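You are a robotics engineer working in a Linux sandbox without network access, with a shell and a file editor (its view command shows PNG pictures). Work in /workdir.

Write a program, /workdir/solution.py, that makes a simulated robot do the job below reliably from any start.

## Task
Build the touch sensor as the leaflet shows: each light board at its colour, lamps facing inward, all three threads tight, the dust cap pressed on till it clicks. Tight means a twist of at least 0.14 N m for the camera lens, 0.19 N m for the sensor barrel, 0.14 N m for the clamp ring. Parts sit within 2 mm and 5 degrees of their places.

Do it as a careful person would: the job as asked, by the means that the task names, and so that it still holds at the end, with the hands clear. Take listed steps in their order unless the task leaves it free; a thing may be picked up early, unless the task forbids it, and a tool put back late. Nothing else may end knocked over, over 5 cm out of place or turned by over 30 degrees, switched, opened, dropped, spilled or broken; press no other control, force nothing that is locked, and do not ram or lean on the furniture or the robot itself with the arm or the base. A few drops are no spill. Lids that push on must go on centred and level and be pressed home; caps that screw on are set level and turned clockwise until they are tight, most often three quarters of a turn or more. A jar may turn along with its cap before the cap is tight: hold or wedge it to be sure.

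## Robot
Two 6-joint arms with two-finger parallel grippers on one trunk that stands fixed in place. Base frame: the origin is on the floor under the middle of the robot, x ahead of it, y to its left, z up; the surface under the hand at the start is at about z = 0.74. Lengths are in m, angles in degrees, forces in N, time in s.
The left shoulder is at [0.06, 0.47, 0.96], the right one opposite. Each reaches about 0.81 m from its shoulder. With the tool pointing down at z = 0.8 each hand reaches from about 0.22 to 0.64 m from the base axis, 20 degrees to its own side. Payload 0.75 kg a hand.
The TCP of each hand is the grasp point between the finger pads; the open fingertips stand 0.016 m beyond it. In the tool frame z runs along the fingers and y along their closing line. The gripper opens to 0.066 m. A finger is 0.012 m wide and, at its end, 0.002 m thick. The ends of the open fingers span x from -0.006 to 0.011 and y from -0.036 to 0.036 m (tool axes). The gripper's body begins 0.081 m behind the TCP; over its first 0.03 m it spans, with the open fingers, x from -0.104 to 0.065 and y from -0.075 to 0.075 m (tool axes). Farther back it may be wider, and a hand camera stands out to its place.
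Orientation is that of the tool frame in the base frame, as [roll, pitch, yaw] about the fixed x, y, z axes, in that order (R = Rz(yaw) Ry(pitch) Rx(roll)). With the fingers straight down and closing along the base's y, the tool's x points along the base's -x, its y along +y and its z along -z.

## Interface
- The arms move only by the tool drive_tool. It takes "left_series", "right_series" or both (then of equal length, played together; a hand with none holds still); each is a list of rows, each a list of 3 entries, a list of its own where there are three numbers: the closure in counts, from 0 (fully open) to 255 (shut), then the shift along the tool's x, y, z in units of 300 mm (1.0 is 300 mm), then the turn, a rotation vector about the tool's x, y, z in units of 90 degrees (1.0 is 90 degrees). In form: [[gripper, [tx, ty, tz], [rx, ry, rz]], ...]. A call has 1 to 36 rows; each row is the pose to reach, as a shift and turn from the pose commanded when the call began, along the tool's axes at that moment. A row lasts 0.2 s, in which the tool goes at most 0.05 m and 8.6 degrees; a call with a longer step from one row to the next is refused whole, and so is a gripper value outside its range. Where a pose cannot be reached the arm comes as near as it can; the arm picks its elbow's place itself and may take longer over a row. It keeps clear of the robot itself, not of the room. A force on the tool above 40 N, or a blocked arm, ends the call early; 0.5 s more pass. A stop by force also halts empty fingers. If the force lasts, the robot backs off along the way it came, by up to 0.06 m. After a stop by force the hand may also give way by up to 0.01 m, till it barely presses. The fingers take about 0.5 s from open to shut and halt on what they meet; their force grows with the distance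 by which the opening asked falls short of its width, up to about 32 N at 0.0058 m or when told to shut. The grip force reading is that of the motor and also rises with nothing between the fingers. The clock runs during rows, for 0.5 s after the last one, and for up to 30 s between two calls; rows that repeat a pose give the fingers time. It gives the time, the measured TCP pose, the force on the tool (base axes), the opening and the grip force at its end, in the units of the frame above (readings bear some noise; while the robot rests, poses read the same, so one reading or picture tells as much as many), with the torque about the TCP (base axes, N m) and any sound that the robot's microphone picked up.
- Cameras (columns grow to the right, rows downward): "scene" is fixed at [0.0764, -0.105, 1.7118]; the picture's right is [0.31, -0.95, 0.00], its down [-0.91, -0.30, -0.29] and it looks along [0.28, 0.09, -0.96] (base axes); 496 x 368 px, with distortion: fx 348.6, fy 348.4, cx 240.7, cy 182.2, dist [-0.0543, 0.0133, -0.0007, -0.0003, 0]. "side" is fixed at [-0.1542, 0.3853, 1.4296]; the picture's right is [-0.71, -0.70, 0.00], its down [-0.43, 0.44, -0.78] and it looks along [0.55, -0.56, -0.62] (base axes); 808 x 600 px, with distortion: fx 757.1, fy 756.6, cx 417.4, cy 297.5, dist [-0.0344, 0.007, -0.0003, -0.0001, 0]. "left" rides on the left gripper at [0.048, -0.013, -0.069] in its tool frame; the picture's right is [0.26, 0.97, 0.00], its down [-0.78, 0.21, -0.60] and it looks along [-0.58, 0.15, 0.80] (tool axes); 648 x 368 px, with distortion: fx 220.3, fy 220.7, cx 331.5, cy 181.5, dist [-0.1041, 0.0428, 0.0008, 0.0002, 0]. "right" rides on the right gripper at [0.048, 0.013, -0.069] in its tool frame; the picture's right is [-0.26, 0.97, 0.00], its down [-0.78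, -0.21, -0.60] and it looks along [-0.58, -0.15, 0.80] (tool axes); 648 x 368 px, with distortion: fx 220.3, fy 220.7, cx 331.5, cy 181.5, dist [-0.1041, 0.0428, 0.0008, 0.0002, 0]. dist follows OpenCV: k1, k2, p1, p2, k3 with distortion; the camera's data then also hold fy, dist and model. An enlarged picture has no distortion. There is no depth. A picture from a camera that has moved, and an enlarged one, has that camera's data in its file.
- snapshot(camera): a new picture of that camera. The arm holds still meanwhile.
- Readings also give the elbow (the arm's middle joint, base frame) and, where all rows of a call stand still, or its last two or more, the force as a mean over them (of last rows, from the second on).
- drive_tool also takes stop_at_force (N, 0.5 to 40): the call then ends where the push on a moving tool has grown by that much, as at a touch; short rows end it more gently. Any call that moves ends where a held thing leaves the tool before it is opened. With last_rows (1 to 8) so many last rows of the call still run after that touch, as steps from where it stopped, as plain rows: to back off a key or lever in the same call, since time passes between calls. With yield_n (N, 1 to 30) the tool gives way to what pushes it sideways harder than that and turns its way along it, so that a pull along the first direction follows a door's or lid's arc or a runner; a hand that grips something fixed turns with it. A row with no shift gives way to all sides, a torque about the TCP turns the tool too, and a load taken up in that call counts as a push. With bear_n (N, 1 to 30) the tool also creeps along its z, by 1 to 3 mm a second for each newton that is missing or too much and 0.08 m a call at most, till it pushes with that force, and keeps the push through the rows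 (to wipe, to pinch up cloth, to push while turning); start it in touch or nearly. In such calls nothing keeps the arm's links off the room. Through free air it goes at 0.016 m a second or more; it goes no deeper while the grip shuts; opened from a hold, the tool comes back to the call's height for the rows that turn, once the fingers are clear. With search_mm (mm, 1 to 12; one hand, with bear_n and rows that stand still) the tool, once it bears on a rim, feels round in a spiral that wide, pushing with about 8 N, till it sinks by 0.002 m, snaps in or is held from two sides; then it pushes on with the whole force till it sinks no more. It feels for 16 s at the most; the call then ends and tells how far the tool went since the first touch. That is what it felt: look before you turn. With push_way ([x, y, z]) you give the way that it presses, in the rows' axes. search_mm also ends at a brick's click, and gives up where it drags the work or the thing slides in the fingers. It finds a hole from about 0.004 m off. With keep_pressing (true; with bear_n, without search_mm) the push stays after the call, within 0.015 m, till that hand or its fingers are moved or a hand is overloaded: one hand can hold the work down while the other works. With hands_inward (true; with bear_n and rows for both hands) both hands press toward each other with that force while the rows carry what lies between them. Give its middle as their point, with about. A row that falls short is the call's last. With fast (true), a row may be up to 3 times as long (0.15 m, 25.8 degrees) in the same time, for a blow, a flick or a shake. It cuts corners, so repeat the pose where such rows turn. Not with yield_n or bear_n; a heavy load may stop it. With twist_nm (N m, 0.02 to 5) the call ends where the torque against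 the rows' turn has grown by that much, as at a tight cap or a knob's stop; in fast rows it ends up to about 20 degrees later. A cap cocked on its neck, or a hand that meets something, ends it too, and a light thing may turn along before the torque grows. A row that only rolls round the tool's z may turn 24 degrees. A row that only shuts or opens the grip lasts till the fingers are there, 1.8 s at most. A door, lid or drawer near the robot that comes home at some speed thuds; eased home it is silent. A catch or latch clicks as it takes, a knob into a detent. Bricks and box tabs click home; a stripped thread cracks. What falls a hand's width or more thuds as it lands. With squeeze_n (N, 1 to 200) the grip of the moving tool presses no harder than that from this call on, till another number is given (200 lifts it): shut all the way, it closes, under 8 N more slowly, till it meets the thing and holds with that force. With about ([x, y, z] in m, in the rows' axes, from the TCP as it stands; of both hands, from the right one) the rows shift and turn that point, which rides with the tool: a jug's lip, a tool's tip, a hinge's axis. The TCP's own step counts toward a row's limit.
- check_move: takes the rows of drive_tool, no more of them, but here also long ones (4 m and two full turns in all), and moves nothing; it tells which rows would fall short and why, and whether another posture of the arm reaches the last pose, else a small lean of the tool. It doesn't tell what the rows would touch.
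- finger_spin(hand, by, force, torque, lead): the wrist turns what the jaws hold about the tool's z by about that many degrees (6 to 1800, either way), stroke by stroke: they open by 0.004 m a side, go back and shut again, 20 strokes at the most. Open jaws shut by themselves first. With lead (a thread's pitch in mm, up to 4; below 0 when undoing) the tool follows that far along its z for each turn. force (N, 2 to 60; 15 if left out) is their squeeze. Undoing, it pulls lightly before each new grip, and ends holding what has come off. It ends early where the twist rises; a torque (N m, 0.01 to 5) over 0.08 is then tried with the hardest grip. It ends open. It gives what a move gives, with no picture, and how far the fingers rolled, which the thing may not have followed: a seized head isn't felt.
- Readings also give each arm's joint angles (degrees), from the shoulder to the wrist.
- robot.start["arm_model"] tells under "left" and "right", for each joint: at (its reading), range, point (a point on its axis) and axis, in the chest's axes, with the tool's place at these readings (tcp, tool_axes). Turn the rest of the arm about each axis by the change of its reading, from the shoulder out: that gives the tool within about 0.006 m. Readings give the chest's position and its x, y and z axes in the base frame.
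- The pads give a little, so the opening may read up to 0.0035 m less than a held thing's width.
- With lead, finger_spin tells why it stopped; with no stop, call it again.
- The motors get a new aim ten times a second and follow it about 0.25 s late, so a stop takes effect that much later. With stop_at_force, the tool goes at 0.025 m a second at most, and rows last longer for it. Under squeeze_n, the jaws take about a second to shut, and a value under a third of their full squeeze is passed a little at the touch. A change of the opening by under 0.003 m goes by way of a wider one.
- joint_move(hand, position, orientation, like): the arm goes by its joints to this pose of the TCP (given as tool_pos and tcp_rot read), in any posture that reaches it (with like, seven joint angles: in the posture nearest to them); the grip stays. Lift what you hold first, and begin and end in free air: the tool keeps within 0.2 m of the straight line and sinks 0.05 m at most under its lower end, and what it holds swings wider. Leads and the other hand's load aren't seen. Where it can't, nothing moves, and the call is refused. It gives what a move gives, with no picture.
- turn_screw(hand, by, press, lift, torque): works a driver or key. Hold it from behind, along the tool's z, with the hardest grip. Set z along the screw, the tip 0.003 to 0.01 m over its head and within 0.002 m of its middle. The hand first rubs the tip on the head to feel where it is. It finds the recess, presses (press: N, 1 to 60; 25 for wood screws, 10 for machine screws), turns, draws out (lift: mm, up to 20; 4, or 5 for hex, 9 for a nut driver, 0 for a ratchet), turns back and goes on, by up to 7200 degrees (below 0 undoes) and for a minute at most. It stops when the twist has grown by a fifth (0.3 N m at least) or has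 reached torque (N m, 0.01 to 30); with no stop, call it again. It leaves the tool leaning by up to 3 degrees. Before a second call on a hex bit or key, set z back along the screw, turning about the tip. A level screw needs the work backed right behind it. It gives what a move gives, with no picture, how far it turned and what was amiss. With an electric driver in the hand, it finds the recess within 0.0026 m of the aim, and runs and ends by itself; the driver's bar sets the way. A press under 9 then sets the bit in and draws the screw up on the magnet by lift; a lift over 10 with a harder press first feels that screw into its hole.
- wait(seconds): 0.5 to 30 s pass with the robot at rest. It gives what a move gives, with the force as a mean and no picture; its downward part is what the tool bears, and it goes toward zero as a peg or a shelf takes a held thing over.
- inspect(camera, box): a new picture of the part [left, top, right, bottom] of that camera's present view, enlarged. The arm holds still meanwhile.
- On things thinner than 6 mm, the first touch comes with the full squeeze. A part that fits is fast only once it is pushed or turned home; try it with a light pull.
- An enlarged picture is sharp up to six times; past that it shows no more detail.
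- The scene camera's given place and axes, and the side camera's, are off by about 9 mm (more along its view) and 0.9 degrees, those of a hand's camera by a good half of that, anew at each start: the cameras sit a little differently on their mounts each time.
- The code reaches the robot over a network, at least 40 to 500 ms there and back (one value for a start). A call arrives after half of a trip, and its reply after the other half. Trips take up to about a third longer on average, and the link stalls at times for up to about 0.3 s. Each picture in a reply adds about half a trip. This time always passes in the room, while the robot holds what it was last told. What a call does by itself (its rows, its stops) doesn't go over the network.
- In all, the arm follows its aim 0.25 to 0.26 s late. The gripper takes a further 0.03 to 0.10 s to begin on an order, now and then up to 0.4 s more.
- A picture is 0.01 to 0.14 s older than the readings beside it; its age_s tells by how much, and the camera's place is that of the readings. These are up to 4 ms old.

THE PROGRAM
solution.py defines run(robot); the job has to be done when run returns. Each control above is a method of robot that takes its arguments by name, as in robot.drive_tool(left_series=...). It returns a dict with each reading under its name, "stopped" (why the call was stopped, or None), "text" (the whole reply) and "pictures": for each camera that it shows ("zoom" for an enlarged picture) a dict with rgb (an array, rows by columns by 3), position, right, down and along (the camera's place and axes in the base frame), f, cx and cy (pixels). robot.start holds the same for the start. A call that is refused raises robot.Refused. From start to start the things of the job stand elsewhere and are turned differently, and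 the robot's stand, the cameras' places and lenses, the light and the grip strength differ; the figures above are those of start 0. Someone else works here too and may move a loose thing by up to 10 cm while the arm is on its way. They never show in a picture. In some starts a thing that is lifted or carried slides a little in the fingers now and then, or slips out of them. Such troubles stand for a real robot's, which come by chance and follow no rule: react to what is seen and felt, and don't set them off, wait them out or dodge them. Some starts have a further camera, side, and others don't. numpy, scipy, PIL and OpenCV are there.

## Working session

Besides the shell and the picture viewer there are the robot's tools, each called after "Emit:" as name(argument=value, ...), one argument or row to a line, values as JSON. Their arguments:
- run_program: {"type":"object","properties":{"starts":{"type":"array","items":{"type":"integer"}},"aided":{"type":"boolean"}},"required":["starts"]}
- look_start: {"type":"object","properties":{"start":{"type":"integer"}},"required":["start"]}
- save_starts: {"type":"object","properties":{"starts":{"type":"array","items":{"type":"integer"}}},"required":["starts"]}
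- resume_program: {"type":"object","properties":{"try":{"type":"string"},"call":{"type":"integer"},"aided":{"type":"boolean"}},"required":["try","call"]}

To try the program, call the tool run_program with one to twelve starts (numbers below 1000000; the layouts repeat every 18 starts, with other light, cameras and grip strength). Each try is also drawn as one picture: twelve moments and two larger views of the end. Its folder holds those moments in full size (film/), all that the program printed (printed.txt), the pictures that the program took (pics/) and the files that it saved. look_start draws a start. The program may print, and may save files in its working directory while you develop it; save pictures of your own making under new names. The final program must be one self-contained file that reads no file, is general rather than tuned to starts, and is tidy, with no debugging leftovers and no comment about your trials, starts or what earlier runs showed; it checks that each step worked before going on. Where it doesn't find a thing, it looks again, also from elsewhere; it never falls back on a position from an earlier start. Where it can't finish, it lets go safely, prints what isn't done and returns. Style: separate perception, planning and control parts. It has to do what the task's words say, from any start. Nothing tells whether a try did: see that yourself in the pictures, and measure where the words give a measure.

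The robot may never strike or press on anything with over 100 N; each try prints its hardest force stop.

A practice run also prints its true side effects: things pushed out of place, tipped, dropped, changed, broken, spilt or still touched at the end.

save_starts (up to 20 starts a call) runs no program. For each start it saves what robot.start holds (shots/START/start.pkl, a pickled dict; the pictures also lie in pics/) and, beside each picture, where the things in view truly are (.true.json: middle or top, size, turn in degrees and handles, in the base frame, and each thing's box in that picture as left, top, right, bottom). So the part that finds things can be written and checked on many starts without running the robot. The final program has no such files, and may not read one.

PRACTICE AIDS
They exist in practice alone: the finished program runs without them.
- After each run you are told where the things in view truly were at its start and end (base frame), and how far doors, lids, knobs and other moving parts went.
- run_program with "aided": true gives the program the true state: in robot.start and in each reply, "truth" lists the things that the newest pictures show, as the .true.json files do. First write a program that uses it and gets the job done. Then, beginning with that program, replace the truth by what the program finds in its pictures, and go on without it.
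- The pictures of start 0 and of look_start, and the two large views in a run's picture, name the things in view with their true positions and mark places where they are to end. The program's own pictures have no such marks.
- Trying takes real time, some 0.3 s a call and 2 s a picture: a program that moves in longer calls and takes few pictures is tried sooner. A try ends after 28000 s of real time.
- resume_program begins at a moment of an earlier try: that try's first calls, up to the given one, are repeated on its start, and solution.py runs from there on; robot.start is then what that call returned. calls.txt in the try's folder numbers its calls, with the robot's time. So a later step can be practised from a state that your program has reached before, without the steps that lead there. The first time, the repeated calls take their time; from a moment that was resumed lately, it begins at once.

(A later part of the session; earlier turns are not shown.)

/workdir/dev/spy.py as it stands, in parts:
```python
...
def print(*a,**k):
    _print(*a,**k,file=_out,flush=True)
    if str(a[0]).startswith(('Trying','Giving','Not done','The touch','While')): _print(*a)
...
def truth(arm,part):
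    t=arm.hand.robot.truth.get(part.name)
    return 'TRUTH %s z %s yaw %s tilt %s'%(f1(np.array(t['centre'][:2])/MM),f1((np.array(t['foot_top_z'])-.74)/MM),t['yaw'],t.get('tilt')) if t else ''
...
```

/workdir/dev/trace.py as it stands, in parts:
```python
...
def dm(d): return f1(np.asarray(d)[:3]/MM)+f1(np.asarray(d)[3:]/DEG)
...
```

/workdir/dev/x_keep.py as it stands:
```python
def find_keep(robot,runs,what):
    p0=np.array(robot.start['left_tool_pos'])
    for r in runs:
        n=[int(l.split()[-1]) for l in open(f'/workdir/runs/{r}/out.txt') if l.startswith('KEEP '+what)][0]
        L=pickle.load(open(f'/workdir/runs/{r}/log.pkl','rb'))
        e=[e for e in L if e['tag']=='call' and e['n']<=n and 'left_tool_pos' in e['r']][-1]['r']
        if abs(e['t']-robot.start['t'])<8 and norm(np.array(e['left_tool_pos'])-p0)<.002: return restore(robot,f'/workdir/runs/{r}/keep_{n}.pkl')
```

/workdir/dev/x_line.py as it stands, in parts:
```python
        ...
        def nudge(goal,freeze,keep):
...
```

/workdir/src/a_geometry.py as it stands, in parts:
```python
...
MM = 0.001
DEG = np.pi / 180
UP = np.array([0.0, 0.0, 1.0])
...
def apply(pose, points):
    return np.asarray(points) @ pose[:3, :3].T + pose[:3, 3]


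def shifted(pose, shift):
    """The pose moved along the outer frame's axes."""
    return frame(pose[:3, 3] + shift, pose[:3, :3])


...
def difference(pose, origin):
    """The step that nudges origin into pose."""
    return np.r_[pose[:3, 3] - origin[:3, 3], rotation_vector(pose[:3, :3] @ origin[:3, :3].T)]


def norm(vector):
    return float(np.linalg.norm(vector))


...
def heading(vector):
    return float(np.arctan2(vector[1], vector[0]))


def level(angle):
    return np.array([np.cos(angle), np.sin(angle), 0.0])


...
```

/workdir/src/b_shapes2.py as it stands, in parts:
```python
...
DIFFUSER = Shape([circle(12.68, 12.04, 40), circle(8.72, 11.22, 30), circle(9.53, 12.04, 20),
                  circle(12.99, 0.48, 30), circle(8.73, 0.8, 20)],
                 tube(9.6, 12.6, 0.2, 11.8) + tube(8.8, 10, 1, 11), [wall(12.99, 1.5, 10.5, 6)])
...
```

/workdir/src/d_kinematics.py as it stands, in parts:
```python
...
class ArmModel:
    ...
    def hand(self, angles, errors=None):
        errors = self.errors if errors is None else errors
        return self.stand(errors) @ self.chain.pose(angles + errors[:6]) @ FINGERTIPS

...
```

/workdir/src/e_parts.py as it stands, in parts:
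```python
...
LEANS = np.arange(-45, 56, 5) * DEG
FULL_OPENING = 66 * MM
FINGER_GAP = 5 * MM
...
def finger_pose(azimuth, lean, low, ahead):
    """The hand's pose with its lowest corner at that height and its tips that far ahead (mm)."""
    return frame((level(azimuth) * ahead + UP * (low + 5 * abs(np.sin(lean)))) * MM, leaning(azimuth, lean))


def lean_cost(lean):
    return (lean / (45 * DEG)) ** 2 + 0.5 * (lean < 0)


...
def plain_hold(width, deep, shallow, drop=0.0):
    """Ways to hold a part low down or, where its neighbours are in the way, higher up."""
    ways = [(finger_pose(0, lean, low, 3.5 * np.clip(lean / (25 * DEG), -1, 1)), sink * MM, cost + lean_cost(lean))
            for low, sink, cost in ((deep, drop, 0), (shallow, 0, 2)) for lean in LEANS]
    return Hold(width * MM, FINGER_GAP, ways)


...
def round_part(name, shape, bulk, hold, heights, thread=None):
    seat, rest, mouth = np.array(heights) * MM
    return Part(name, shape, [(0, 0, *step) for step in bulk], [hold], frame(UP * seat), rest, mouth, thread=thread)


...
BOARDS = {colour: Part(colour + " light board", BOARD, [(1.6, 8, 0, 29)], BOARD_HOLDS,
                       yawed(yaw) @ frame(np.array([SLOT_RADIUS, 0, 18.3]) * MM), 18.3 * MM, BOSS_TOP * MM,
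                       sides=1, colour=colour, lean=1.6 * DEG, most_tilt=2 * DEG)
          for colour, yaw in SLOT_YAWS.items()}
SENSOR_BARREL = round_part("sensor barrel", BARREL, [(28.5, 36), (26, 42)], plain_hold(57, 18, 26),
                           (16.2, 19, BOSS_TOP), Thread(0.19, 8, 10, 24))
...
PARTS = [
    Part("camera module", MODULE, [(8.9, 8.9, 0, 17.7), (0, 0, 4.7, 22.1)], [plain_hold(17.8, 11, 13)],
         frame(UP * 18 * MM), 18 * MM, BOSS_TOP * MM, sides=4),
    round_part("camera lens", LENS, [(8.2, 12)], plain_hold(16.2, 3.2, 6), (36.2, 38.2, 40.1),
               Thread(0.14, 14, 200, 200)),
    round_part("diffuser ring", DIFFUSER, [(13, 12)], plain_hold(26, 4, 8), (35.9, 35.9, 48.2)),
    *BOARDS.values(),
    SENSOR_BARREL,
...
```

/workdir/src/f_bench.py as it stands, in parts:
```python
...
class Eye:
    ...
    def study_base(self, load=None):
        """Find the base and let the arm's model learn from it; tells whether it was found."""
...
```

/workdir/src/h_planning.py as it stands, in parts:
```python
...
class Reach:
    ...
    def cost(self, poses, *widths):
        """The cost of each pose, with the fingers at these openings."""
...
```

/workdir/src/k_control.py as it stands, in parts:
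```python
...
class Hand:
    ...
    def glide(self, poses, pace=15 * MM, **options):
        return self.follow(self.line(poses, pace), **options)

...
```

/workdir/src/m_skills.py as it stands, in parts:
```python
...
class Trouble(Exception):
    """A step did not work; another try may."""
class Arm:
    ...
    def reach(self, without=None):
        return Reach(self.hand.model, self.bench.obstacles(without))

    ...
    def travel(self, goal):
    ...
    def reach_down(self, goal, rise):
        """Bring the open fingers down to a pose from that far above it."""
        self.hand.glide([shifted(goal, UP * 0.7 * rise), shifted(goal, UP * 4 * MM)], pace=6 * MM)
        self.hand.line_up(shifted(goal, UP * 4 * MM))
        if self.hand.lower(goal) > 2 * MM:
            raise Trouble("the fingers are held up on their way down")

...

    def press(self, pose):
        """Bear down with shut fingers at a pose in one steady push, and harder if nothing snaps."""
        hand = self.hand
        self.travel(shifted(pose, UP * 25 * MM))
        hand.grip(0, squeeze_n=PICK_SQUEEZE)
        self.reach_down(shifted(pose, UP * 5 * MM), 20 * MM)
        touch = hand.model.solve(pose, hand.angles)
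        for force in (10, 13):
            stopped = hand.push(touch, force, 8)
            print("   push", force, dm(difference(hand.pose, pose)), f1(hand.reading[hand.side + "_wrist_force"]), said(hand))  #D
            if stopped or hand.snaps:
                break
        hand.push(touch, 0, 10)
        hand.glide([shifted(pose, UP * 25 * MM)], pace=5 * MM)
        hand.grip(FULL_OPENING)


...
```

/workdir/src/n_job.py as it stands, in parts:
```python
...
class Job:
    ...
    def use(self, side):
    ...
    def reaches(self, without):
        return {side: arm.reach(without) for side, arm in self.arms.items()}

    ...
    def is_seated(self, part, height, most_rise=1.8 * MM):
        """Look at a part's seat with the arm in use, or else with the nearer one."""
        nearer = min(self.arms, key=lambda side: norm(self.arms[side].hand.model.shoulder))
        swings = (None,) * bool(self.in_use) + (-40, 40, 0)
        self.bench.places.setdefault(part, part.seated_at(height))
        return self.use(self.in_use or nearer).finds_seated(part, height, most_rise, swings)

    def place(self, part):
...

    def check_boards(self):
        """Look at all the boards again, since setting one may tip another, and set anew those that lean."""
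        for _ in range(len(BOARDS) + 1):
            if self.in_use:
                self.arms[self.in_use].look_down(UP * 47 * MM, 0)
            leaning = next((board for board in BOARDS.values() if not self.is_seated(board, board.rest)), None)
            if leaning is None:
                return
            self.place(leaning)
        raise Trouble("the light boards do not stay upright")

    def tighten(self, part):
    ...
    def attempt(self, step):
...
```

```bash
cd /workdir && cat src/f_bench.py src/h_planning.py
```

```text
# ======================================================================
# Perception: what stands where (from here on, poses are in the frame of the sensor's base)
# ======================================================================
SURE_SCORE = 1.6


def on_base(pose):
    return norm(pose[:2, 3]) < 30 * MM


def shows_board(view, pose, blockers, colour):
    """Tells whether the picture has a board's colour where a board in that pose would show."""
    points = apply(pose, BOARD_SKIN)
    pixels = view.pixels(points)
    pixels = pixels[view.holds(pixels) & ~hidden(points, placed(BOARD.solids, pose) + blockers)]
    return len(pixels) > 4 and tinge(tints_of(np.maximum(sample(view.rgb, pixels[None])[0], 0) + 4), colour) > 0.2


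class Bench:
    """The places of the base, the rack, the parts and everything else on the table."""

    def __init__(self):
        self.to_robot = None
        self.rack = None
        self.clutter = None
        self.places = {}
        self.misses = []

    def forget_loose_things(self):
        self.rack = self.clutter = None
        self.places = {part: pose for part, pose in self.places.items() if on_base(pose)}

    def missed(self, part):
        """Note that a part is not where it was thought to be."""
        self.misses.append((part, self.places.pop(part)[:3, 3]))

    def take_in(self, overview):
        """Fill in, from an overview, what has no place yet."""
        if self.to_robot is None:
            score, pose = overview.candidates(BASE, 2)[0]
            if score < SURE_SCORE:
                return
            self.to_robot = overview.base_facing(pose)
        self.find_boards(overview)
        self.find_others(overview)
        if self.clutter is None:
            known = [block.within(self.to_robot) for block in self.blocks()]
            self.clutter = Relief(overview.clutter(known), self.to_robot)

    def find_boards(self, overview):
        score, pose = overview.candidates(RACK, 2)[0]
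        if score > SURE_SCORE:
            rack = overview.rack_facing(pose)
            self.rack = inverse(self.to_robot) @ rack
            for colour, place in overview.boards(rack).items():
                self.places.setdefault(BOARDS[colour], inverse(self.to_robot) @ place)

    def find_others(self, overview):
        offers = []
        for part in PARTS:
            if part not in self.places and part.shape in FACES:
                for score, pose in overview.candidates(part.shape, part.sides):
                    pose = inverse(self.to_robot) @ pose
                    misses = sum(other is part and norm(at - pose[:3, 3]) < 10 * MM for other, at in self.misses)
                    offers.append((score - 0.1 * misses, part, pose))
        for score, part, pose in sorted(offers, key=lambda offer: -offer[0]):
            room = min(block.distance(pose[:3, 3]) for block in self.blocks())
            if score > SURE_SCORE and part not in self.places and room > part.radius / 2:
                self.places[part] = pose
                print("  found", part.name, "%.2f" % score, f1(pose[:3, 3] / MM))  #D

    def blocks(self, without=None):
        blocks = list(BASE_BLOCKS)
        if self.rack is not None:
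            blocks.append(Block(self.rack, np.array([20, 68]) * MM, 0, 17 * MM))
        return blocks + [block for part, pose in self.places.items() if part is not without
                         for block in part.blocks(pose)]

    def obstacles(self, without=None):
        return self.blocks(without) + ([self.clutter] if self.clutter else [])

    def solids(self, near, without):
        """The solids around a point that may hide a shape from a hand's camera."""
        things = [(BASE, BASE, np.eye(4)), (RACK, RACK, self.rack)]
        things += [(part, part.shape, pose) for part, pose in self.places.items()]
        return [solid for thing, shape, pose in things
                if thing is not without and pose is not None and norm((pose[:3, 3] - near)[:2]) < 0.14
                for solid in placed(shape.solids, pose)]


class Eye:
    """Measures things with the camera of one hand."""

    def __init__(self, hand, bench):
        self.hand = hand
        self.bench = bench

    @property
    def model(self):
        return self.hand.model

    def blockers(self, without, load=None):
        in_hand = finger_shape(self.hand.width).solids + (placed(load.part.shape.solids, load.held) if load else [])
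        camera = self.model.camera(self.hand.angles)
        return (placed(in_hand, inverse(self.model.mount()))
                + placed(self.bench.solids(camera[:3, 3], without), inverse(camera)))

    def study_base(self, load=None):
        """Find the base and let the arm's model learn from it; tells whether it was found."""
        base = Estimate(np.eye(4), spread(0.6 * MM, 0.3 * DEG))
        rough = self.model.expected(self.hand.angles, base)
        view, angles = self.hand.look(rough.position, 0.06 + 2 * rough.doubt)
        guess, blockers = self.model.expected(angles, base), self.blockers(BASE, load)
        fit = search(view, BASE, guess.pose, guess.covariance, blockers)[0]
        fit = refine(view, BASE, fit.pose, spread(10 * MM, 3 * DEG), blockers, (3, 2))
        found = fit.support > 0.6 and fit.count > 60
        trace(self, "base", fit, guess.pose, BASE, blockers)  #D
        if found:
            self.model.learn(angles, fit)
        return found

    def study_fingers(self):
        """Find the empty fingers and let the arm's model learn how its camera is mounted."""
        guess = self.model.expected(None, Estimate(np.eye(4), spread(0.5 * MM, 0.3 * DEG)))
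        view, _ = self.hand.look(guess.position, 0.05)
        shape = finger_shape(self.hand.width)
        fit = search(view, shape, guess.pose, guess.covariance)[0]
        fit = refine(view, shape, fit.pose, spread(3 * MM, 1 * DEG), (), (3, 2))
        trace(self, "fingers", fit, guess.pose, shape, ())  #D
        if fit.support > 0.5:
            self.model.learn(None, fit)
        return fit.support > 0.5

    def fit_part(self, part, estimate, turns, in_hand, others=(), colour=None):
        """A part's pose in the base's or the hand's frame, near the estimate or the others; None if it isn't seen."""
        rough = self.model.expected(None if in_hand else self.hand.angles, estimate)
        ball = np.hypot(part.radius, part.height / 2) + 2.5 * rough.doubt
        view, angles = self.hand.look(apply(rough.pose, UP * part.height / 2), ball)
        guess, *others = (self.model.expected(None if in_hand else angles, each) for each in (estimate, *others))
        camera = self.model.mount() if in_hand else self.model.camera(angles)
        blockers, turns = self.blockers(part), [camera[:3, :3].T @ turn for turn in turns]
        near = search(view, part.shape, guess.pose, guess.covariance / 9, blockers, tries=2)[0]
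        fits = search(view, part.shape, guess.pose, guess.covariance, blockers, turns)
        fits += [search(view, part.shape, other.pose, other.covariance, blockers, tries=2)[0] for other in others]
        best = max(fits, key=lambda fit: fit.merit)
        fit = near if near.merit > best.merit - 0.02 else best
        trace(self, part.name + " held" * in_hand, fit, guess.pose, part.shape, self.blockers(part))  #D
        seen = fit.support > 0.45 and fit.count > 20 and (not colour or shows_board(view, fit.pose, blockers, colour))
        return camera @ fit.pose if seen else None

    def standing(self, part, pose, doubt):
        """The pose of a part that stands on the table or in the rack, about that near to the pose."""
        tilts, spin = ((2, 5), 2) if part.sides == 1 else ((0.4, 0.4), 5)
        estimate = Estimate(pose, spread(np.array([doubt, doubt, 0.8 * MM]), np.array([*tilts, spin]) * DEG, pose[:3, :3]))
        turns = [UP * angle * DEG for angle in ((-8, 0, 8) if part.sides > 1 else (0,))]
        found = self.fit_part(part, estimate, turns, False)
        if found is None or part.sides == 1:
            return found
        return yawed(heading((found if part.sides else pose)[:3, 0]), found[:3, 3])

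    def seated(self, part, pose):
        """The pose of a part that was left in this pose on the base; a round one may lie cocked on a rim."""
        estimate = Estimate(pose, spread(np.array([1, 1, 2]) * MM, np.array([2, 4, 2]) * DEG, pose[:3, :3]))
        cocked = [Estimate(nudged(pose, np.r_[UP * part.radius, level(azimuth)] * 8 * DEG), spread(0.8 * MM, 3 * DEG))
                  for azimuth in np.arange(0, 360, 60) * DEG if not part.sides]
        turns = [pose[:3, 1] * angle * DEG for angle in (-4, 0, 4)]
        return self.fit_part(part, estimate, turns, False, cocked, part.colour)

    def in_fingers(self, load):
        """The pose of a held part in the hand's frame; it may have slid or swung between the pads."""
        estimate = Estimate(load.held, spread(np.array([2, 0.4, 2]) * MM, np.array([1.5, 6, 1.5]) * DEG))
        return self.fit_part(load.part, estimate, [np.array([0, angle * DEG, 0]) for angle in (-8, 0, 8)], True)
# ======================================================================
# Planning
# ======================================================================
NO_WAY = 40
TRAVEL_ROOM = 14 * MM
OVER_LOOSE_PARTS = max(part.height for part in PARTS) + 5 * MM
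STUDY_VIEWS = [(0, 10, 120, 0), (-55, 8, 80, 10), (-45, 30, 70, 15), (0, 35, 70, 20),
               (50, 28, 70, 15), (60, 5, 80, 0), (0, -10, 90, -5), (10, 18, 60, 20)]


def hand_balls(width, camera_side):
    """Rows (centre, radius, wanted clearance) of balls that cover the hand."""
    balls = []
    for side, back in itertools.product((1, -1), (0, 2, 4, 6.5, 9, 12, 16, 22, 30, 42, 58)):
        corners = np.array(finger_corners(width, side, back))
        points = [*corners, corners[:2].mean(axis=0), corners[2:].mean(axis=0)]
        balls += [(*point, 0, 2.5 + back / 10) for point in points]
    balls += [(x, y, -112, 16, 12) for x in (-12, 5) for y in (-60, -30, 0, 30, 60)]
    balls += [(x, side * (width / MM / 2 + 14), -82, 16, 10) for x in (-16, 10) for side in (1, -1)]
    balls += [(52, 13 * camera_side, -99, 14, 12), (-88, -14, -128, 24, 12), (-88, 14, -128, 24, 12),
              (-50, 0, -135, 22, 12), (0, 0, -145, 42, 15), (0, 0, -200, 42, 15)]
    return np.array(balls) * MM


class Reach:
    """Judges and chooses poses of one hand among obstacles."""

    def __init__(self, model, obstacles):
        self.model = model
        self.obstacles = obstacles

    def strain(self, angles):
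        """The cost of coming near a joint's end, a straight elbow or a straight wrist."""
        chain = self.model.chain
        room = np.minimum(angles - chain.limits[:, 0], chain.limits[:, 1] - angles) / DEG
        elbow = (angles[:, 2] - chain.rest[2] + chain.rest_bends[2]) / DEG
        costs = shortfall(np.c_[room, elbow, angles[:, 4] / DEG],
                          np.array([3, 1, 3, 25, 3, 5, 32, 14]), np.array([10, 5, 10, 90, 15, 15, 56, 40]))
        return costs @ [1, 1, 1, 1, 1, 1, 4, 2] + NO_WAY * (costs.max(axis=1) > 1)

    def reaches(self, pose):
        return self.strain(self.model.postures(pose[None]))[0] < NO_WAY

    def clearance(self, poses, balls):
        """How far each ball of the hand is from the nearest obstacle, for each pose."""
        points = np.einsum("nij,mj->nmi", poses[:, :3, :3], balls[:, :3]) + poses[:, None, :3, 3]
        low, high = points.min(axis=(0, 1)), points.max(axis=(0, 1))
        clear = points[..., 2]
        for obstacle in self.obstacles:
            if obstacle.distance((low + high) / 2) < norm(high - low) / 2 + 0.06:
                clear = np.minimum(clear, obstacle.distance(points))
        return clear - balls[:, 3]

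    def balls(self, *widths):
        return np.unique(np.vstack([hand_balls(width, np.sign(self.model.mount()[1, 3])) for width in widths]), axis=0)

    def cost(self, poses, *widths):
        """The cost of each pose, with the fingers at these openings."""
        flat, balls = np.reshape(poses, (-1, 4, 4)), self.balls(*widths)
        cost = self.strain(self.model.postures(flat))
        possible = cost < NO_WAY
        if possible.any():
            cost[possible] += 3 * shortfall(self.clearance(flat[possible], balls) / balls[:, 4], 0.15, 1).max(axis=1)
        return cost.reshape(np.shape(poses)[:-2])

    def raised(self, pose, height):
        """The pose at that height or above, drawn in toward the shoulder till the elbow is well bent."""
        pose = shifted(pose, UP * max(height - pose[2, 3], 0))
        wrist = apply(pose @ inverse(FINGERTIPS), -UP * WRIST_LENGTH) - self.model.shoulder
        spare = norm(wrist[:2]) - np.sqrt(max((0.93 * sum(self.model.chain.links)) ** 2 - wrist[2] ** 2, 0.01))
        return shifted(pose, -max(spare, 0) * level(heading(wrist)))

    def route(self, start, goal, width, load=None):
        """Joint angles that lead up from a pose, across as low as is safe, and down to the goal."""
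        balls = self.balls(width)
        if load:
            corners = np.vstack([block.corners(0) for block in load.part.blocks(load.held)])
            balls = np.r_[balls, np.c_[corners, np.zeros((len(corners), 2))]]
        for height in np.arange(0.04, 0.3, 0.012):
            ends = self.model.postures(np.array([self.raised(start, height), self.raised(goal, height), goal]))
            poses = np.array([self.model.hand(angles) for angles in np.linspace(ends[0], ends[1], 25)])
            lowest = min(apply(pose, balls[:, :3])[:, 2].min() for pose in poses)
            if lowest > OVER_LOOSE_PARTS and self.clearance(poses, balls).min() > TRAVEL_ROOM:
                break
        return [ends[0], ends[1], self.model.solve(goal, ends[2])]

    def viewpoint(self, target, swing, lean, height, steeper):
        """A free pose from which the hand's camera sees a point; angles in degrees, height in mm."""
        azimuth = heading(target - self.model.shoulder) + swing * DEG
        pose = frame(axes=leaning(azimuth, lean * DEG))
        camera = pose @ self.model.mount()
        dip = np.arctan2(-camera[2, 2], norm(camera[:2, 2])) + steeper * DEG
        position = target - level(azimuth) * (height * MM + camera[2, 3] - target[2]) / np.tan(dip) - camera[:3, 3]
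        for rise in np.arange(0, 0.1, 0.01):
            view = self.raised(shifted(pose, np.r_[position[:2], 0]), height * MM + rise)
            if self.clearance(view[None], self.balls(FULL_OPENING)).min() > TRAVEL_ROOM + 2 * self.model.doubt:
                break
        return view


@dataclass
class Transfer:
    """How one hand is to take a part and put it down: its grip, and its poses at both ends."""
    side: str
    hold: Hold
    grip: np.ndarray
    drop: float
    pick: np.ndarray
    place: np.ndarray
    cost: float


def best_transfer(reaches, part, start, failed=()):
    """The cheapest way to take a part to its seat with one hand, shunning the picks that failed."""
    goal = part.seated_at(part.rest)
    options = []
    for (side, reach), hold in itertools.product(reaches.items(), part.holds):
        grips, drops, costs = map(np.array, zip(*hold.ways))
        picks, places = (part.turns(pose) @ grips[:, None] for pose in (start, goal))
        places[..., 2, 3] += drops[:, None]
        at_pick = reach.cost(picks, hold.width, hold.opening(FINGER_GAP))
        at_place = reach.cost(places, hold.width, hold.opening())
        if part.thread:
            at_place = np.max([np.roll(at_place, step, axis=1) for step in range(4)], axis=0)
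        for cost, poses in ((at_pick, picks), (at_place, places)):
            cost += 0.1 * np.abs(reach.model.postures(poses.reshape(-1, 4, 4))[:, 3]).reshape(cost.shape)
        for pose in failed:
            at_pick += np.exp(-4 * (3 - np.einsum("gtij,ij->gt", picks[..., :3, :3], pose[:3, :3])))
        totals = costs + at_pick.min(axis=1) + at_place.min(axis=1)
        best = totals.argmin()
        options.append(Transfer(side, hold, grips[best], drops[best], picks[best, at_pick[best].argmin()],
                                places[best, at_place[best].argmin()], totals[best]))
    return min(options, key=lambda option: option.cost)


@dataclass
class Turning:
    """How one hand is to turn a part on the base's axis: its grip, and the angle it can sweep from there."""
    side: str
    grip: np.ndarray
    sweep: float
    cost: float


def best_turning(reaches, part, in_use):
    """The grip that allows long clockwise strokes with little lean; the side in use is preferred."""
    hold, angles = part.holds[0], np.arange(0, -720, -5) * DEG
    options = []
    for (side, reach), (grip, _, cost) in itertools.product(reaches.items(), hold.ways):
        grips = np.array([yawed(angle) @ grip for angle in angles])
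        runs, count = ndimage.label(reach.cost(part.seat @ grips, hold.width, hold.opening()) < 2.5)
        if count:
            run = np.flatnonzero(runs == np.bincount(runs)[1:].argmax() + 1)
            sweep = angles[run[0]] - angles[run[-1]]
            total = cost + 200 * DEG / (sweep + DEG) + 0.3 * (side != in_use)
            options.append(Turning(side, grips[run[0]], sweep, total))
    return min(options, key=lambda option: option.cost)


def best_press(reaches, point):
    """The side and the pose in which shut fingers can best press down on a point."""
    leans = LEANS[LEANS >= 0]
    poses = np.array([[shifted(finger_pose(azimuth, lean, 0, 4 * min(lean / (10 * DEG), 1)), point)
                       for azimuth in np.arange(0, 360, 10) * DEG] for lean in leans])
    options = []
    for side, reach in reaches.items():
        twisted = np.abs(reach.model.postures(poses.reshape(-1, 4, 4))[:, [3, 5]]).sum(axis=1)
        costs = (reach.cost(poses, 0) + lean_cost(leans)[:, None]).ravel() + 0.3 * twisted
        options.append((costs.min(), side, poses.reshape(-1, 4, 4)[costs.argmin()]))
    return min(options, key=lambda option: option[0])[1:]
```

```bash
cd /workdir && cat src/k_control.py; cat dev/build.py dev/spy.py dev/x_keep.py dev/x_all.py
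```

```text
# ======================================================================
# Control: motions of one hand
# ======================================================================
ROW_SHIFT, ROW_TURN, MOST_ROWS = 0.048, 8.3 * DEG, 36
JOINT_PACE = np.array([4, 4, 7, 8, 7, 9]) * DEG
JOINT_STIFFNESS = np.array([3, 2.4, 3, 0.75, 1.6, 0.16]) / DEG
JOINT_OVERRUN = np.array([0, 0.13, 0.12, 0, 0, 0]) * DEG


def eased(count):
    """Shares of a way that begin and end slowly."""
    share = np.arange(1, count + 1) / count
    return share ** 2 * (3 - 2 * share)


class Play:
    """The band in which each soft joint may rest, as its angle less its order.

    A joint that moves forward sits at the low edge and one that moves back at the high edge.
    """

    def __init__(self, chain):
        self.chain = chain
        self.learnt = np.zeros((2, 6))

    def edges(self, angles):
        tool = self.chain.pose(angles)
        reach = norm((tool[:3, 3] - WRIST_LENGTH * tool[:3, 2] - self.chain.shoulder)[:2])
        usual = np.array([[-0.18, -0.38 + 1.2 * reach, -0.15, -0.12, -0.1, -0.2],
                          [0.2, 0.28 + 5.1 * reach, 0.8, 0.12, 0.3, 0.2]]) * DEG
        return usual + self.learnt

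    def learn(self, angles, lag, moved, rate):
        """Shift the edges toward what the joints showed after they had moved by so much."""
        low, high = self.edges(angles)
        width = high - low
        clear = np.abs(moved) > 0.08 * DEG + 0.04 * width
        to_low = np.where((clear & (moved > 0)) | (lag < low), lag - low, 0)
        to_high = np.where((clear & (moved < 0)) | (lag > high), lag - high, 0)
        self.learnt += rate * np.array([to_low + 0.7 * to_high, to_high + 0.7 * to_low])
        narrowing = self.learnt[0] - self.learnt[1]
        usual = width + narrowing
        excess = narrowing - np.clip(narrowing, -0.3 * usual, 0.3 * usual)
        self.learnt += np.array([-excess, excess]) / 2


class Hand:
    """Moves one arm's hand to poses in the frame of the sensor's base."""

    def __init__(self, robot, side):
        self.robot = robot
        self.side = side
        self.chain = Chain(robot.start, side)
        self.play = Play(self.chain)
        self.usual_play = None
        self.model = None
        self.closure = 0
        self.snaps = 0
        self.aim = read_pose(robot.start, side)
        self.take(robot.start)

    def take(self, reading):
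        self.reading = reading
        self.angles = self.chain.measured(reading)
        self.width = reading[self.side + "_grip_width"]
        self.just_read = True
        self.snaps += bool(re.search("heard:.*(snap|click)", reading.get("text", "")))

    @property
    def pose(self):
        return self.model.hand(self.angles)

    @property
    def orders(self):
        return self.chain.solve(self.aim, self.angles)

    @property
    def lag(self):
        return self.angles - self.orders

    @property
    def twist(self):
        """The clockwise twist that the hand puts on the base's axis, with the joints' friction in it."""
        tool = self.pose @ inverse(FINGERTIPS)
        turn = tool[:3, :3] @ read_pose(self.reading, self.side)[:3, :3].T
        force, torque = (turn @ self.reading[self.side + key] for key in ("_wrist_force", "_ft_torque"))
        return float((torque + np.cross(tool[:3, 3], force))[2])

    def swing(self, tool):
        """Go by the joints to a pose of the tool in the robot's frame."""
        turn = Rotation.from_matrix(tool[:3, :3]).as_euler("xyz", degrees=True)
        self.take(self.robot.joint_move(hand=self.side, position=tool[:3, 3].tolist(), orientation=turn.tolist()))
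        self.aim = tool
        if self.usual_play is not None:
            self.play.learnt, self.usual_play = self.usual_play, None

    def send(self, aims, **options):
        """Order these poses of the tool, one a row; gives the reason if the arm was stopped.

        After a stop the orders count from where the tool is, so the play centres there until a swing.
        """
        rows = []
        for a, b in zip([self.aim] + aims, aims):
            step = difference(b, a)
            count = int(max(norm(step[:3]) / ROW_SHIFT, norm(step[3:]) / ROW_TURN)) + 1
            rows += [nudged(a, step * (i + 1) / count) for i in range(count)]
        for first in range(0, len(rows), MOST_ROWS):
            steps = [inverse(self.aim) @ aim for aim in rows[first:first + MOST_ROWS]]
            series = [[self.closure, (step[:3, 3] / 0.3).tolist(), (rotation_vector(step[:3, :3]) / (90 * DEG)).tolist()]
                      for step in steps]
            reading = self.robot.drive_tool(**{self.side + "_series": series}, **options)
            self.take(reading)
            self.aim = rows[first:first + MOST_ROWS][-1]
            if reading["stopped"]:
                self.aim = read_pose(reading, self.side)
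                if self.usual_play is None:
                    self.usual_play = self.play.learnt.copy()
                self.play.learnt -= self.play.edges(self.angles).mean(axis=0)
                print("   STOPPED", reading["stopped"])  #D
                return reading["stopped"]
        return None

    def follow(self, path, **options):
        """Go through these joint angles, ordering each joint ahead by its play."""
        before, lag, aims = self.angles, self.lag, []
        for angles in path:
            low, high = self.play.edges(angles)
            step = angles - before
            overrun = JOINT_OVERRUN * np.minimum(np.abs(angles - self.angles) / (0.5 * DEG), 1)
            edge = np.where(step > 0, low + overrun, high - overrun)
            wanted = lag + (edge - lag) * np.minimum(np.abs(step) / (0.06 * DEG), 1)
            if not aims:
                aims.append(self.chain.pose(before - wanted))
            aims.append(self.chain.pose(angles - wanted))
            before, lag = angles, wanted
        moved = path[-1] - (path[-3] if len(path) > 2 else self.angles)
        stopped = self.send(aims, **options)
        if not stopped and np.abs(self.angles - path[-1]).max() < 1.2 * DEG:
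            self.play.learn(self.angles, self.lag, moved, 0.12)
        return stopped

    def line(self, poses, pace):
        """Joint angles along straight lines through the poses, at most the pace a row, easing in and out."""
        corners = [self.pose] + list(poses)
        steps = [difference(b, a) for a, b in zip(corners, poses)]
        ends = np.cumsum([0] + [max(norm(step[:3]), norm(step[3:]) * WRIST_LENGTH, 1e-6) for step in steps])
        path, angles = [], self.angles
        for way in ends[-1] * eased(int(1.5 * ends[-1] / pace) + 2):
            i = min(np.searchsorted(ends, way) - 1, len(steps) - 1)
            angles = self.model.solve(nudged(corners[i], steps[i] * (way - ends[i]) / (ends[i + 1] - ends[i])), angles)
            path.append(angles)
        return path

    def glide(self, poses, pace=15 * MM, **options):
        return self.follow(self.line(poses, pace), **options)

    def sweep(self, postures):
        """Go by the joints through these postures."""
        corners = np.array([self.angles, *postures])
        ends = np.cumsum([0, *(np.abs(np.diff(corners, axis=0)) / JOINT_PACE).max(axis=1) + 1e-6])
        ways = ends[-1] * eased(int(1.5 * ends[-1]) + 2)
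        return self.follow(list(np.transpose([np.interp(ways, ends, joint) for joint in corners.T])))

    def slide(self, shifts, pace, **options):
        """Shift the orders through these points, keeping the ordered axes as they are."""
        corners = np.vstack([np.zeros(3), shifts]) @ self.model.stand(self.model.errors)[:3, :3]
        ends = np.cumsum([0, *np.linalg.norm(np.diff(corners, axis=0), axis=1) + 1e-9])
        ways = np.linspace(0, ends[-1], int(ends[-1] / pace) + 2)[1:]
        points = np.transpose([np.interp(ways, ends, axis) for axis in corners.T])
        return self.send([shifted(self.aim, point) for point in points], **options)

    def line_up(self, goal):
        """Correct the hand sideways till it is plumb with the goal."""
        for _ in range(4):
            miss = difference(goal, self.pose)[:3]
            if norm(miss[:2]) < 0.7 * MM:
                return
            self.glide([shifted(goal, -UP * min(miss[2] + 0.4 * MM, 1.5 * MM))], pace=1.2 * MM)

    def lower(self, goal):
        """Creep down to the goal's height unless something holds the hand up; gives the height left."""
        shoulder_slack = (self.lag - self.play.edges(self.angles)[0])[1]
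        if shoulder_slack > 0.5 * DEG and self.pose[2, 3] > goal[2, 3] + 0.8 * MM:
            self.send([self.chain.pose(self.orders + np.eye(6)[1] * (shoulder_slack - 0.2 * DEG))] * 2)
        miss = difference(goal, self.pose)[:3]
        budget = 4 * MM - miss[2]
        while miss[2] < -0.8 * MM and budget > 0:
            step = min(-miss[2] - 0.2 * MM, budget + 1 * MM)
            self.slide([np.r_[0.6 * miss[:2], -step]], 1.5 * MM)
            budget -= max(step, 1.5 * MM)
            miss = difference(goal, self.pose)[:3]
        return -miss[2]

    def push(self, angles, force, rows):
        """Bear straight down with a force, by winding up the joints that rest at these angles."""
        windup = self.chain.motion(angles)[1][2] * -force / JOINT_STIFFNESS
        low, high = self.play.edges(angles)
        orders = angles + windup - np.clip((low + high) / 2 - 3 * windup, low, high)
        return self.send([self.chain.pose(step) for step in np.linspace(self.orders, orders, rows + 1)[1:]])

    def wind(self, angle):
        """Turn the orders clockwise about the base's axis, whether or not the hand can follow."""
        step = self.model.solve(yawed(-angle) @ self.pose, self.angles) - self.angles
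        return self.send([self.chain.pose(self.orders + step * share) for share in (0.5, 1)])

    def relax(self):
        """Order each joint to the middle of its play, where it neither pushes nor creeps."""
        return self.send([self.chain.pose(self.angles - self.play.edges(self.angles).mean(axis=0))] * 2)

    def grip(self, width, **options):
        self.closure = int(round(255 * (1 - np.clip(width / FULL_OPENING, 0, 1))))
        return self.send([self.aim], **options)

    def look(self, centre=None, radius=None):
        """An enlarged picture of a ball, given in the camera's frame; gives it and the joint angles."""
        view = enlarged(self.robot, self.side, centre, radius)
        self.angles = self.model.angles_at(view, self.angles, self.just_read)
        self.just_read = False
        return view, self.angles
import sys,glob
src=[open('/workdir/src/head.py').read()]+[open(f).read() for f in sorted(glob.glob('/workdir/src/?_*.py'))]
out=''
for s in src: out+=('\n\n' if s.startswith('# ==') else '')+s
if sys.argv[1:]==['final']: out=''.join(l for l in out.splitlines(True) if not l.rstrip().endswith('#D'))
else:
    for n in ['trace','spy']+sys.argv[1:]: out+='\n\n'+open(f'/workdir/dev/{n}.py').read()
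open('/workdir/solution.py','w').write(out); compile(out,'s','exec'); print(len(out.splitlines()),'lines')
import pickle,time,traceback,sys,types
np.set_printoptions(precision=2,suppress=True,linewidth=200)
LOG=[]
_out=open('out.txt','w'); _print=print
def print(*a,**k):
    _print(*a,**k,file=_out,flush=True)
    if str(a[0]).startswith(('Trying','Giving','Not done','The touch','While')): _print(*a)
def note(tag,**k): LOG.append(dict(tag=tag,**k))
SPY=[]
def _spy(): return SPY[0]
def _named(n):
    if isinstance(n,int): return PARTS[n]
    return globals()[n]
class Pick(pickle.Pickler):
    def reducer_override(s,o):
        if isinstance(o,Part): return _named,(PARTS.index(o),)
        if isinstance(o,Relief): return _relief,((o.field/o.CELL*2).clip(0,255).astype(np.uint8),o.to_robot)
        return NotImplemented
def _relief(f,T):
    r=Relief.__new__(Relief); r.field=f.astype(np.float32)*Relief.CELL/2; r.to_robot=T; return r
def keep(job):
    import gzip
    r=job.robot; k=14-len(job.steps)+1
    with gzip.open('keep_%d.pkl'%r.n,'wb',1) as f: Pick(f).dump((r.n,r.start,r.truth,job))
    print('KEEP',job.steps[0][0],'call',r.n)
    pickle.dump(LOG,open('log.pkl','wb'))
def restore(robot,path):
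    import gzip
    n,start,truth,job=pickle.load(gzip.open(path,'rb')); robot.n=n; robot.start=start; robot.truth=truth; LOG[0]['r']=start; return job
class Spy:
    def __reduce__(s): return (_spy,())
    def __init__(s,robot): s.robot=robot; s.start=robot.start; s.Refused=robot.Refused; s.n=0; s.t=0; s.truth={t['name']:t for t in robot.start.get('truth',[])}
    def __getattr__(s,name):
        f=getattr(s.robot,name)
        def call(**k):
            r=f(**k); s.n+=1; s.t=r.get('t',s.t)
            for t in r.get('truth',[]): s.truth[t['name']]=t
            z=r.get('pictures',{}).get('zoom')
            if z: z=dict(z,rgb=cv2.imencode('.jpg',z['rgb'],[1,95])[1])
            note('call',name=name,args=k,n=s.n,r={a:b for a,b in r.items() if a not in('pictures','truth')},zoom=z)
            return r
        return call
def said(h): return [l[:150] for l in h.reading['text'].split('\n') if not l.startswith(('left','right','t:','chest','truth'))] or ''
def truth(arm,part):
    t=arm.hand.robot.truth.get(part.name)
    return 'TRUTH %s z %s yaw %s tilt %s'%(f1(np.array(t['centre'][:2])/MM),f1((np.array(t['foot_top_z'])-.74)/MM),t['yaw'],t.get('tilt')) if t else ''
real_run=run
def run(robot):
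    s=Spy(robot); SPY.append(s); _m=sys.modules[__name__]=types.ModuleType(__name__); _m.__dict__.update(globals()); note('start',r=robot.start); t=time.time()
    try: globals().get('go',real_run)(s)
    except Exception: print(traceback.format_exc()); _print(traceback.format_exc()[-600:])
    finally: pickle.dump(LOG,open('log.pkl','wb')); _print('real %.0f s, cpu %.0f s, sim %.0f s, %d calls'%(time.time()-t,time.process_time(),s.t,s.n))
def find_keep(robot,runs,what):
    p0=np.array(robot.start['left_tool_pos'])
    for r in runs:
        n=[int(l.split()[-1]) for l in open(f'/workdir/runs/{r}/out.txt') if l.startswith('KEEP '+what)][0]
        L=pickle.load(open(f'/workdir/runs/{r}/log.pkl','rb'))
        e=[e for e in L if e['tag']=='call' and e['n']<=n and 'left_tool_pos' in e['r']][-1]['r']
        if abs(e['t']-robot.start['t'])<8 and norm(np.array(e['left_tool_pos'])-p0)<.002: return restore(robot,f'/workdir/runs/{r}/keep_{n}.pkl')
def verdict(robot):
    T=robot.truth; m=np.array(T['camera module']['centre'][:2]); bad=[]
    for p in PARTS:
        t=T[p.name]; dz=(t['foot_top_z'][0]-.74-p.seat[2,3])/MM; d=norm(np.array(t['centre'][:2])-m-p.seat[:2,3])/MM
        if abs(dz)>1.1 or d>1.6 or t['tilt']>2: bad.append('%s dz%.0f d%.1f tilt%d'%(p.name,dz,d,t['tilt']))
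    _print('VERDICT',bad or 'all seated')
def go(robot):
    jobs=[]; init=Job.__init__
    def spy_init(s,r): init(s,r); jobs.append(s)
    Job.__init__=spy_init; real_run(robot); job=jobs[0]
    if not job.steps:
        job.bench.places={}; print('PHANTOMS')
        for o in job.overviews():
            job.bench.places={}; job.bench.take_in(o)
    verdict(robot)
```

```bash
cd /workdir && mkdir -p old/ctx_b && cp src/* old/ctx_b/ && python3 - <<'E'
import re
def sub(f,a,b):
    s=open(f).read(); assert s.count(a)==1,(f,a,s.count(a)); open(f,'w').write(s.replace(a,b))
sub('src/e_parts.py','''SENSOR_BARREL = round_part(''','''DIFFUSER_RING = round_part("diffuser ring", DIFFUSER, [(13, 12)], plain_hold(26, 4, 8), (35.9, 35.9, 48.2))
SENSOR_BARREL = round_part(''')
sub('src/e_parts.py','''    round_part("diffuser ring", DIFFUSER, [(13, 12)], plain_hold(26, 4, 8), (35.9, 35.9, 48.2)),
''','''    DIFFUSER_RING,
''')
open('src/h_planning.py','a').write('''

def best_nudge(reaches, part, tipped):
    """The side, and the poses from and to which one open finger can best push a tipped part back upright."""
    top = apply(tipped, UP * part.height)
    strokes, costs = [], []
    for slant, side, lean in itertools.product(np.arange(-60, 61, 10) * DEG, (1, -1), LEANS):
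        way = heading(top) + slant
        beside = finger_pose(way + side * 90 * DEG, lean, (part.rest + part.height / 2) / MM, 0)
        goal = shifted(beside, level(way) * (part.radius - FULL_OPENING / 2))
        strokes.append([shifted(goal, level(way) * (norm(top[:2]) + FINGER_GAP)), goal])
        costs.append(lean_cost(lean) + (slant / (30 * DEG)) ** 2)
    totals = {side: costs + reach.cost(strokes, FULL_OPENING).max(axis=1) for side, reach in reaches.items()}
    side = min(totals, key=lambda side: totals[side].min())
    return side, *strokes[totals[side].argmin()]
''')
sub('src/m_skills.py','''    def press(self, pose):
''','''    def nudge(self, start, goal):
        """Come down with open fingers at the start, push sideways to the goal and go back."""
        above = shifted(start, UP * 25 * MM)
        self.travel(above)
        self.eye.study_base()
        self.reach_down(start, 25 * MM)
        self.hand.glide([goal], pace=1.5 * MM)
        print("   nudged", dm(difference(self.hand.pose, goal)))  #D
        self.hand.glide([start, above], pace=5 * MM)

    def press(self, pose):
''')
sub('src/n_job.py','''        for part in PARTS:
            if part is SENSOR_BARREL:
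                self.steps.append(("check the light boards", self.check_boards))
            self.steps.append((f"place the {part.name}", partial(self.place, part)))
''','''        for part in PARTS:
            if part is SENSOR_BARREL:
                self.steps.append(("check the light boards", self.check_boards))
            self.steps.append((f"place the {part.name}", partial(self.place, part)))
            if part in BOARDS.values():
                self.steps.append((f"check the {DIFFUSER_RING.name} beside the {part.name}", self.check_diffuser))
''')
sub('src/n_job.py','''    def check_boards(self):
''','''    def check_diffuser(self):
        """Look at the diffuser ring, which a finger may tip along with the camera module, and push it upright."""
        ring = DIFFUSER_RING
        if self.is_seated(ring, ring.rest):
            return
        if ring in self.bench.places:
            side, start, goal = best_nudge(self.reaches(ring), ring, self.bench.places[ring])
            print("NUDGE", side, dm(difference(start, np.eye(4))))  #D
            self.use(side).nudge(start, goal)
        raise Trouble(f"the {ring.name} is not seen upright")

    def check_boards(self):
''')
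sub('src/n_job.py','''                return
            self.place(leaning)
''','''                return self.check_diffuser()
            self.place(leaning)
''')
E
cat > dev/x_nudge.py <<'E'
def go(robot):
    job=find_keep(robot,['041_start30'],'place the red')
    job.attempt(job.check_diffuser)
    print(truth(job.arms['left'],PARTS[0])); print(truth(job.arms['left'],PARTS[2]))
    print(job.is_seated(BOARDS['blue'],BOARDS['blue'].rest))
E
python3 dev/build.py x_keep x_nudge; grep -n "KEEP" runs/041_start30/out.txt | head -8; cat dev/trace.py
```

```text
2303 lines
35:KEEP place the camera module call 53
66:KEEP place the camera lens call 122
84:KEEP tighten the camera lens call 154
123:KEEP place the diffuser ring call 254
154:KEEP place the blue light board call 295
175:KEEP place the red light board call 326
196:KEEP place the green light board call 359
217:KEEP check the light boards call 394
def f1(a): return np.array2string(np.asarray(a,float),precision=1,separator=' ',suppress_small=True)
def dm(d): return f1(np.asarray(d)[:3]/MM)+f1(np.asarray(d)[3:]/DEG)
def describe(T,p):
    s='%s%.0f c%.1f'%(T.side[0],np.arcsin(-T.grip[2,0])/DEG,T.cost)
    if p.sides==1:
        az=heading(T.grip[:3,1])-np.pi/2; lean=np.arcsin(-T.grip[2,0])
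        s+=' az%.0f lo%.0f ah%.0f dr%.0f'%(wrapped(az)/DEG,T.grip[2,3]/MM-5*abs(np.sin(lean)),T.grip[:3,3]@level(az)/MM,T.drop/MM)
    return s
def trace(eye,what,fit,guess,shape,blockers):
    h=eye.hand; C=h.model.mount() if 'held' in what or 'fingers' in what else h.model.camera(h.angles)
    note('fit',what=what,pose=fit.pose,guess=guess,shape=[k for k,v in globals().items() if v is shape][:1],width=h.width,bl=[b.astype(np.float32) for b in blockers],n=h.robot.n,support=fit.support,camera=C,truth=h.robot.truth.get(what.replace(' held','')))
    print('   see#%d %s %.2f %d'%(h.robot.n,what,fit.support,fit.count),dm(difference(C@fit.pose,C@guess)))
```

Emit:
resume_program(
  try="041_start30",
  call=326,
  aided=true,
)

```text
start 30: the program ran to its end; ended at 734 s after 102 calls; force stops 0; side effects: none; picture: runs/048_start30/film.png
truly, at the start (base frame, m): camera module middle [0.34, -0.23, 0.751], turned -179.0 degrees; diffuser ring middle [0.326, 0.006, 0.746], turned 76.0 degrees; red light board middle [0.342, 0.102, 0.76], turned -90.0 degrees; green light board middle [0.342, 0.198, 0.76], turned -90.0 degrees; blue light board middle [0.342, 0.15, 0.76], turned -90.0 degrees; clear window middle [0.397, -0.186, 0.746], turned -31.0 degrees; gel dome middle [0.289, -0.168, 0.749], turned 80.0 degrees; camera lens middle [0.541, -0.126, 0.746], turned -13.0 degrees; sensor barrel middle [0.482, 0.146, 0.761], turned 87.0 degrees; clamp ring middle [0.389, -0.079, 0.749], turned 92.0 degrees; dust cap middle [0.482, -0.226, 0.749], turned 153.0 degrees; tennis ball middle [0.523, 0.255, 0.777], turned -90.0 degrees; sensor leaflet middle [0.684, -0.013, 0.873], turned -87.0 degrees
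truly, at the end (base frame, m): camera module middle [0.449, 0.001, 0.772], turned -1.0 degrees; diffuser ring middle [0.453, 0.003, 0.784], turned -153.0 degrees; red light board middle [0.342, 0.102, 0.76], turned -90.0 degrees; green light board middle [0.342, 0.198, 0.76], turned -90.0 degrees; blue light board middle [0.44, -0.015, 0.773], turned 150.0 degrees; clear window middle [0.397, -0.186, 0.746], turned -31.0 degrees; gel dome middle [0.289, -0.168, 0.749], turned 80.0 degrees; camera lens middle [0.452, 0.003, 0.784], turned 49.0 degrees; sensor barrel middle [0.482, 0.146, 0.761], turned 87.0 degrees; clamp ring middle [0.389, -0.079, 0.749], turned 92.0 degrees; dust cap middle [0.482, -0.226, 0.749], turned 153.0 degrees; tennis ball middle [0.523, 0.255, 0.777], turned -90.0 degrees; sensor leaflet middle [0.684, -0.013, 0.873], turned -87.0 degrees; orange plug middle [0.444, 0.358, 0.746], turned -90.0 degrees; white cloth tray middle [0.508, -0.425, 0.757], turned -90.0 degrees; orange lead middle [0.346, 0.4, 0.743]
Trying again: the diffuser ring is not seen upright.
Trying again: the diffuser ring is not seen upright.
Trying again: the diffuser ring is not seen upright.
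Trying again: the diffuser ring is not seen upright.
Trying again: the diffuser ring is not seen upright.
Trying again: the diffuser ring is not seen upright.
Trying again: the diffuser ring is not seen upright.
Traceback (most recent call last):
  File "solution.py", line 2285, in run
    try: globals().get('go',real_run)(s)
         ~~~~~~~~~~~~~~~~~~~~~~~~~~~~^^^
  File "solution.py", line 2301, in go
    job.attempt(job.check_diffuser)
    ~~~~~~~~~~~^^^^^^^^^^^^^^^^^^^^
  File "solution.py", line 2194, in attempt
    return step()
  File "solution.py", line 2141, in check_diffuser
    raise Trouble(f"the {ring.name} is not seen upright")
<run_path>.Trouble: the diffuser ring is not seen upright

real 214 s, cpu 31 s, sim 733 s, 428 calls
```

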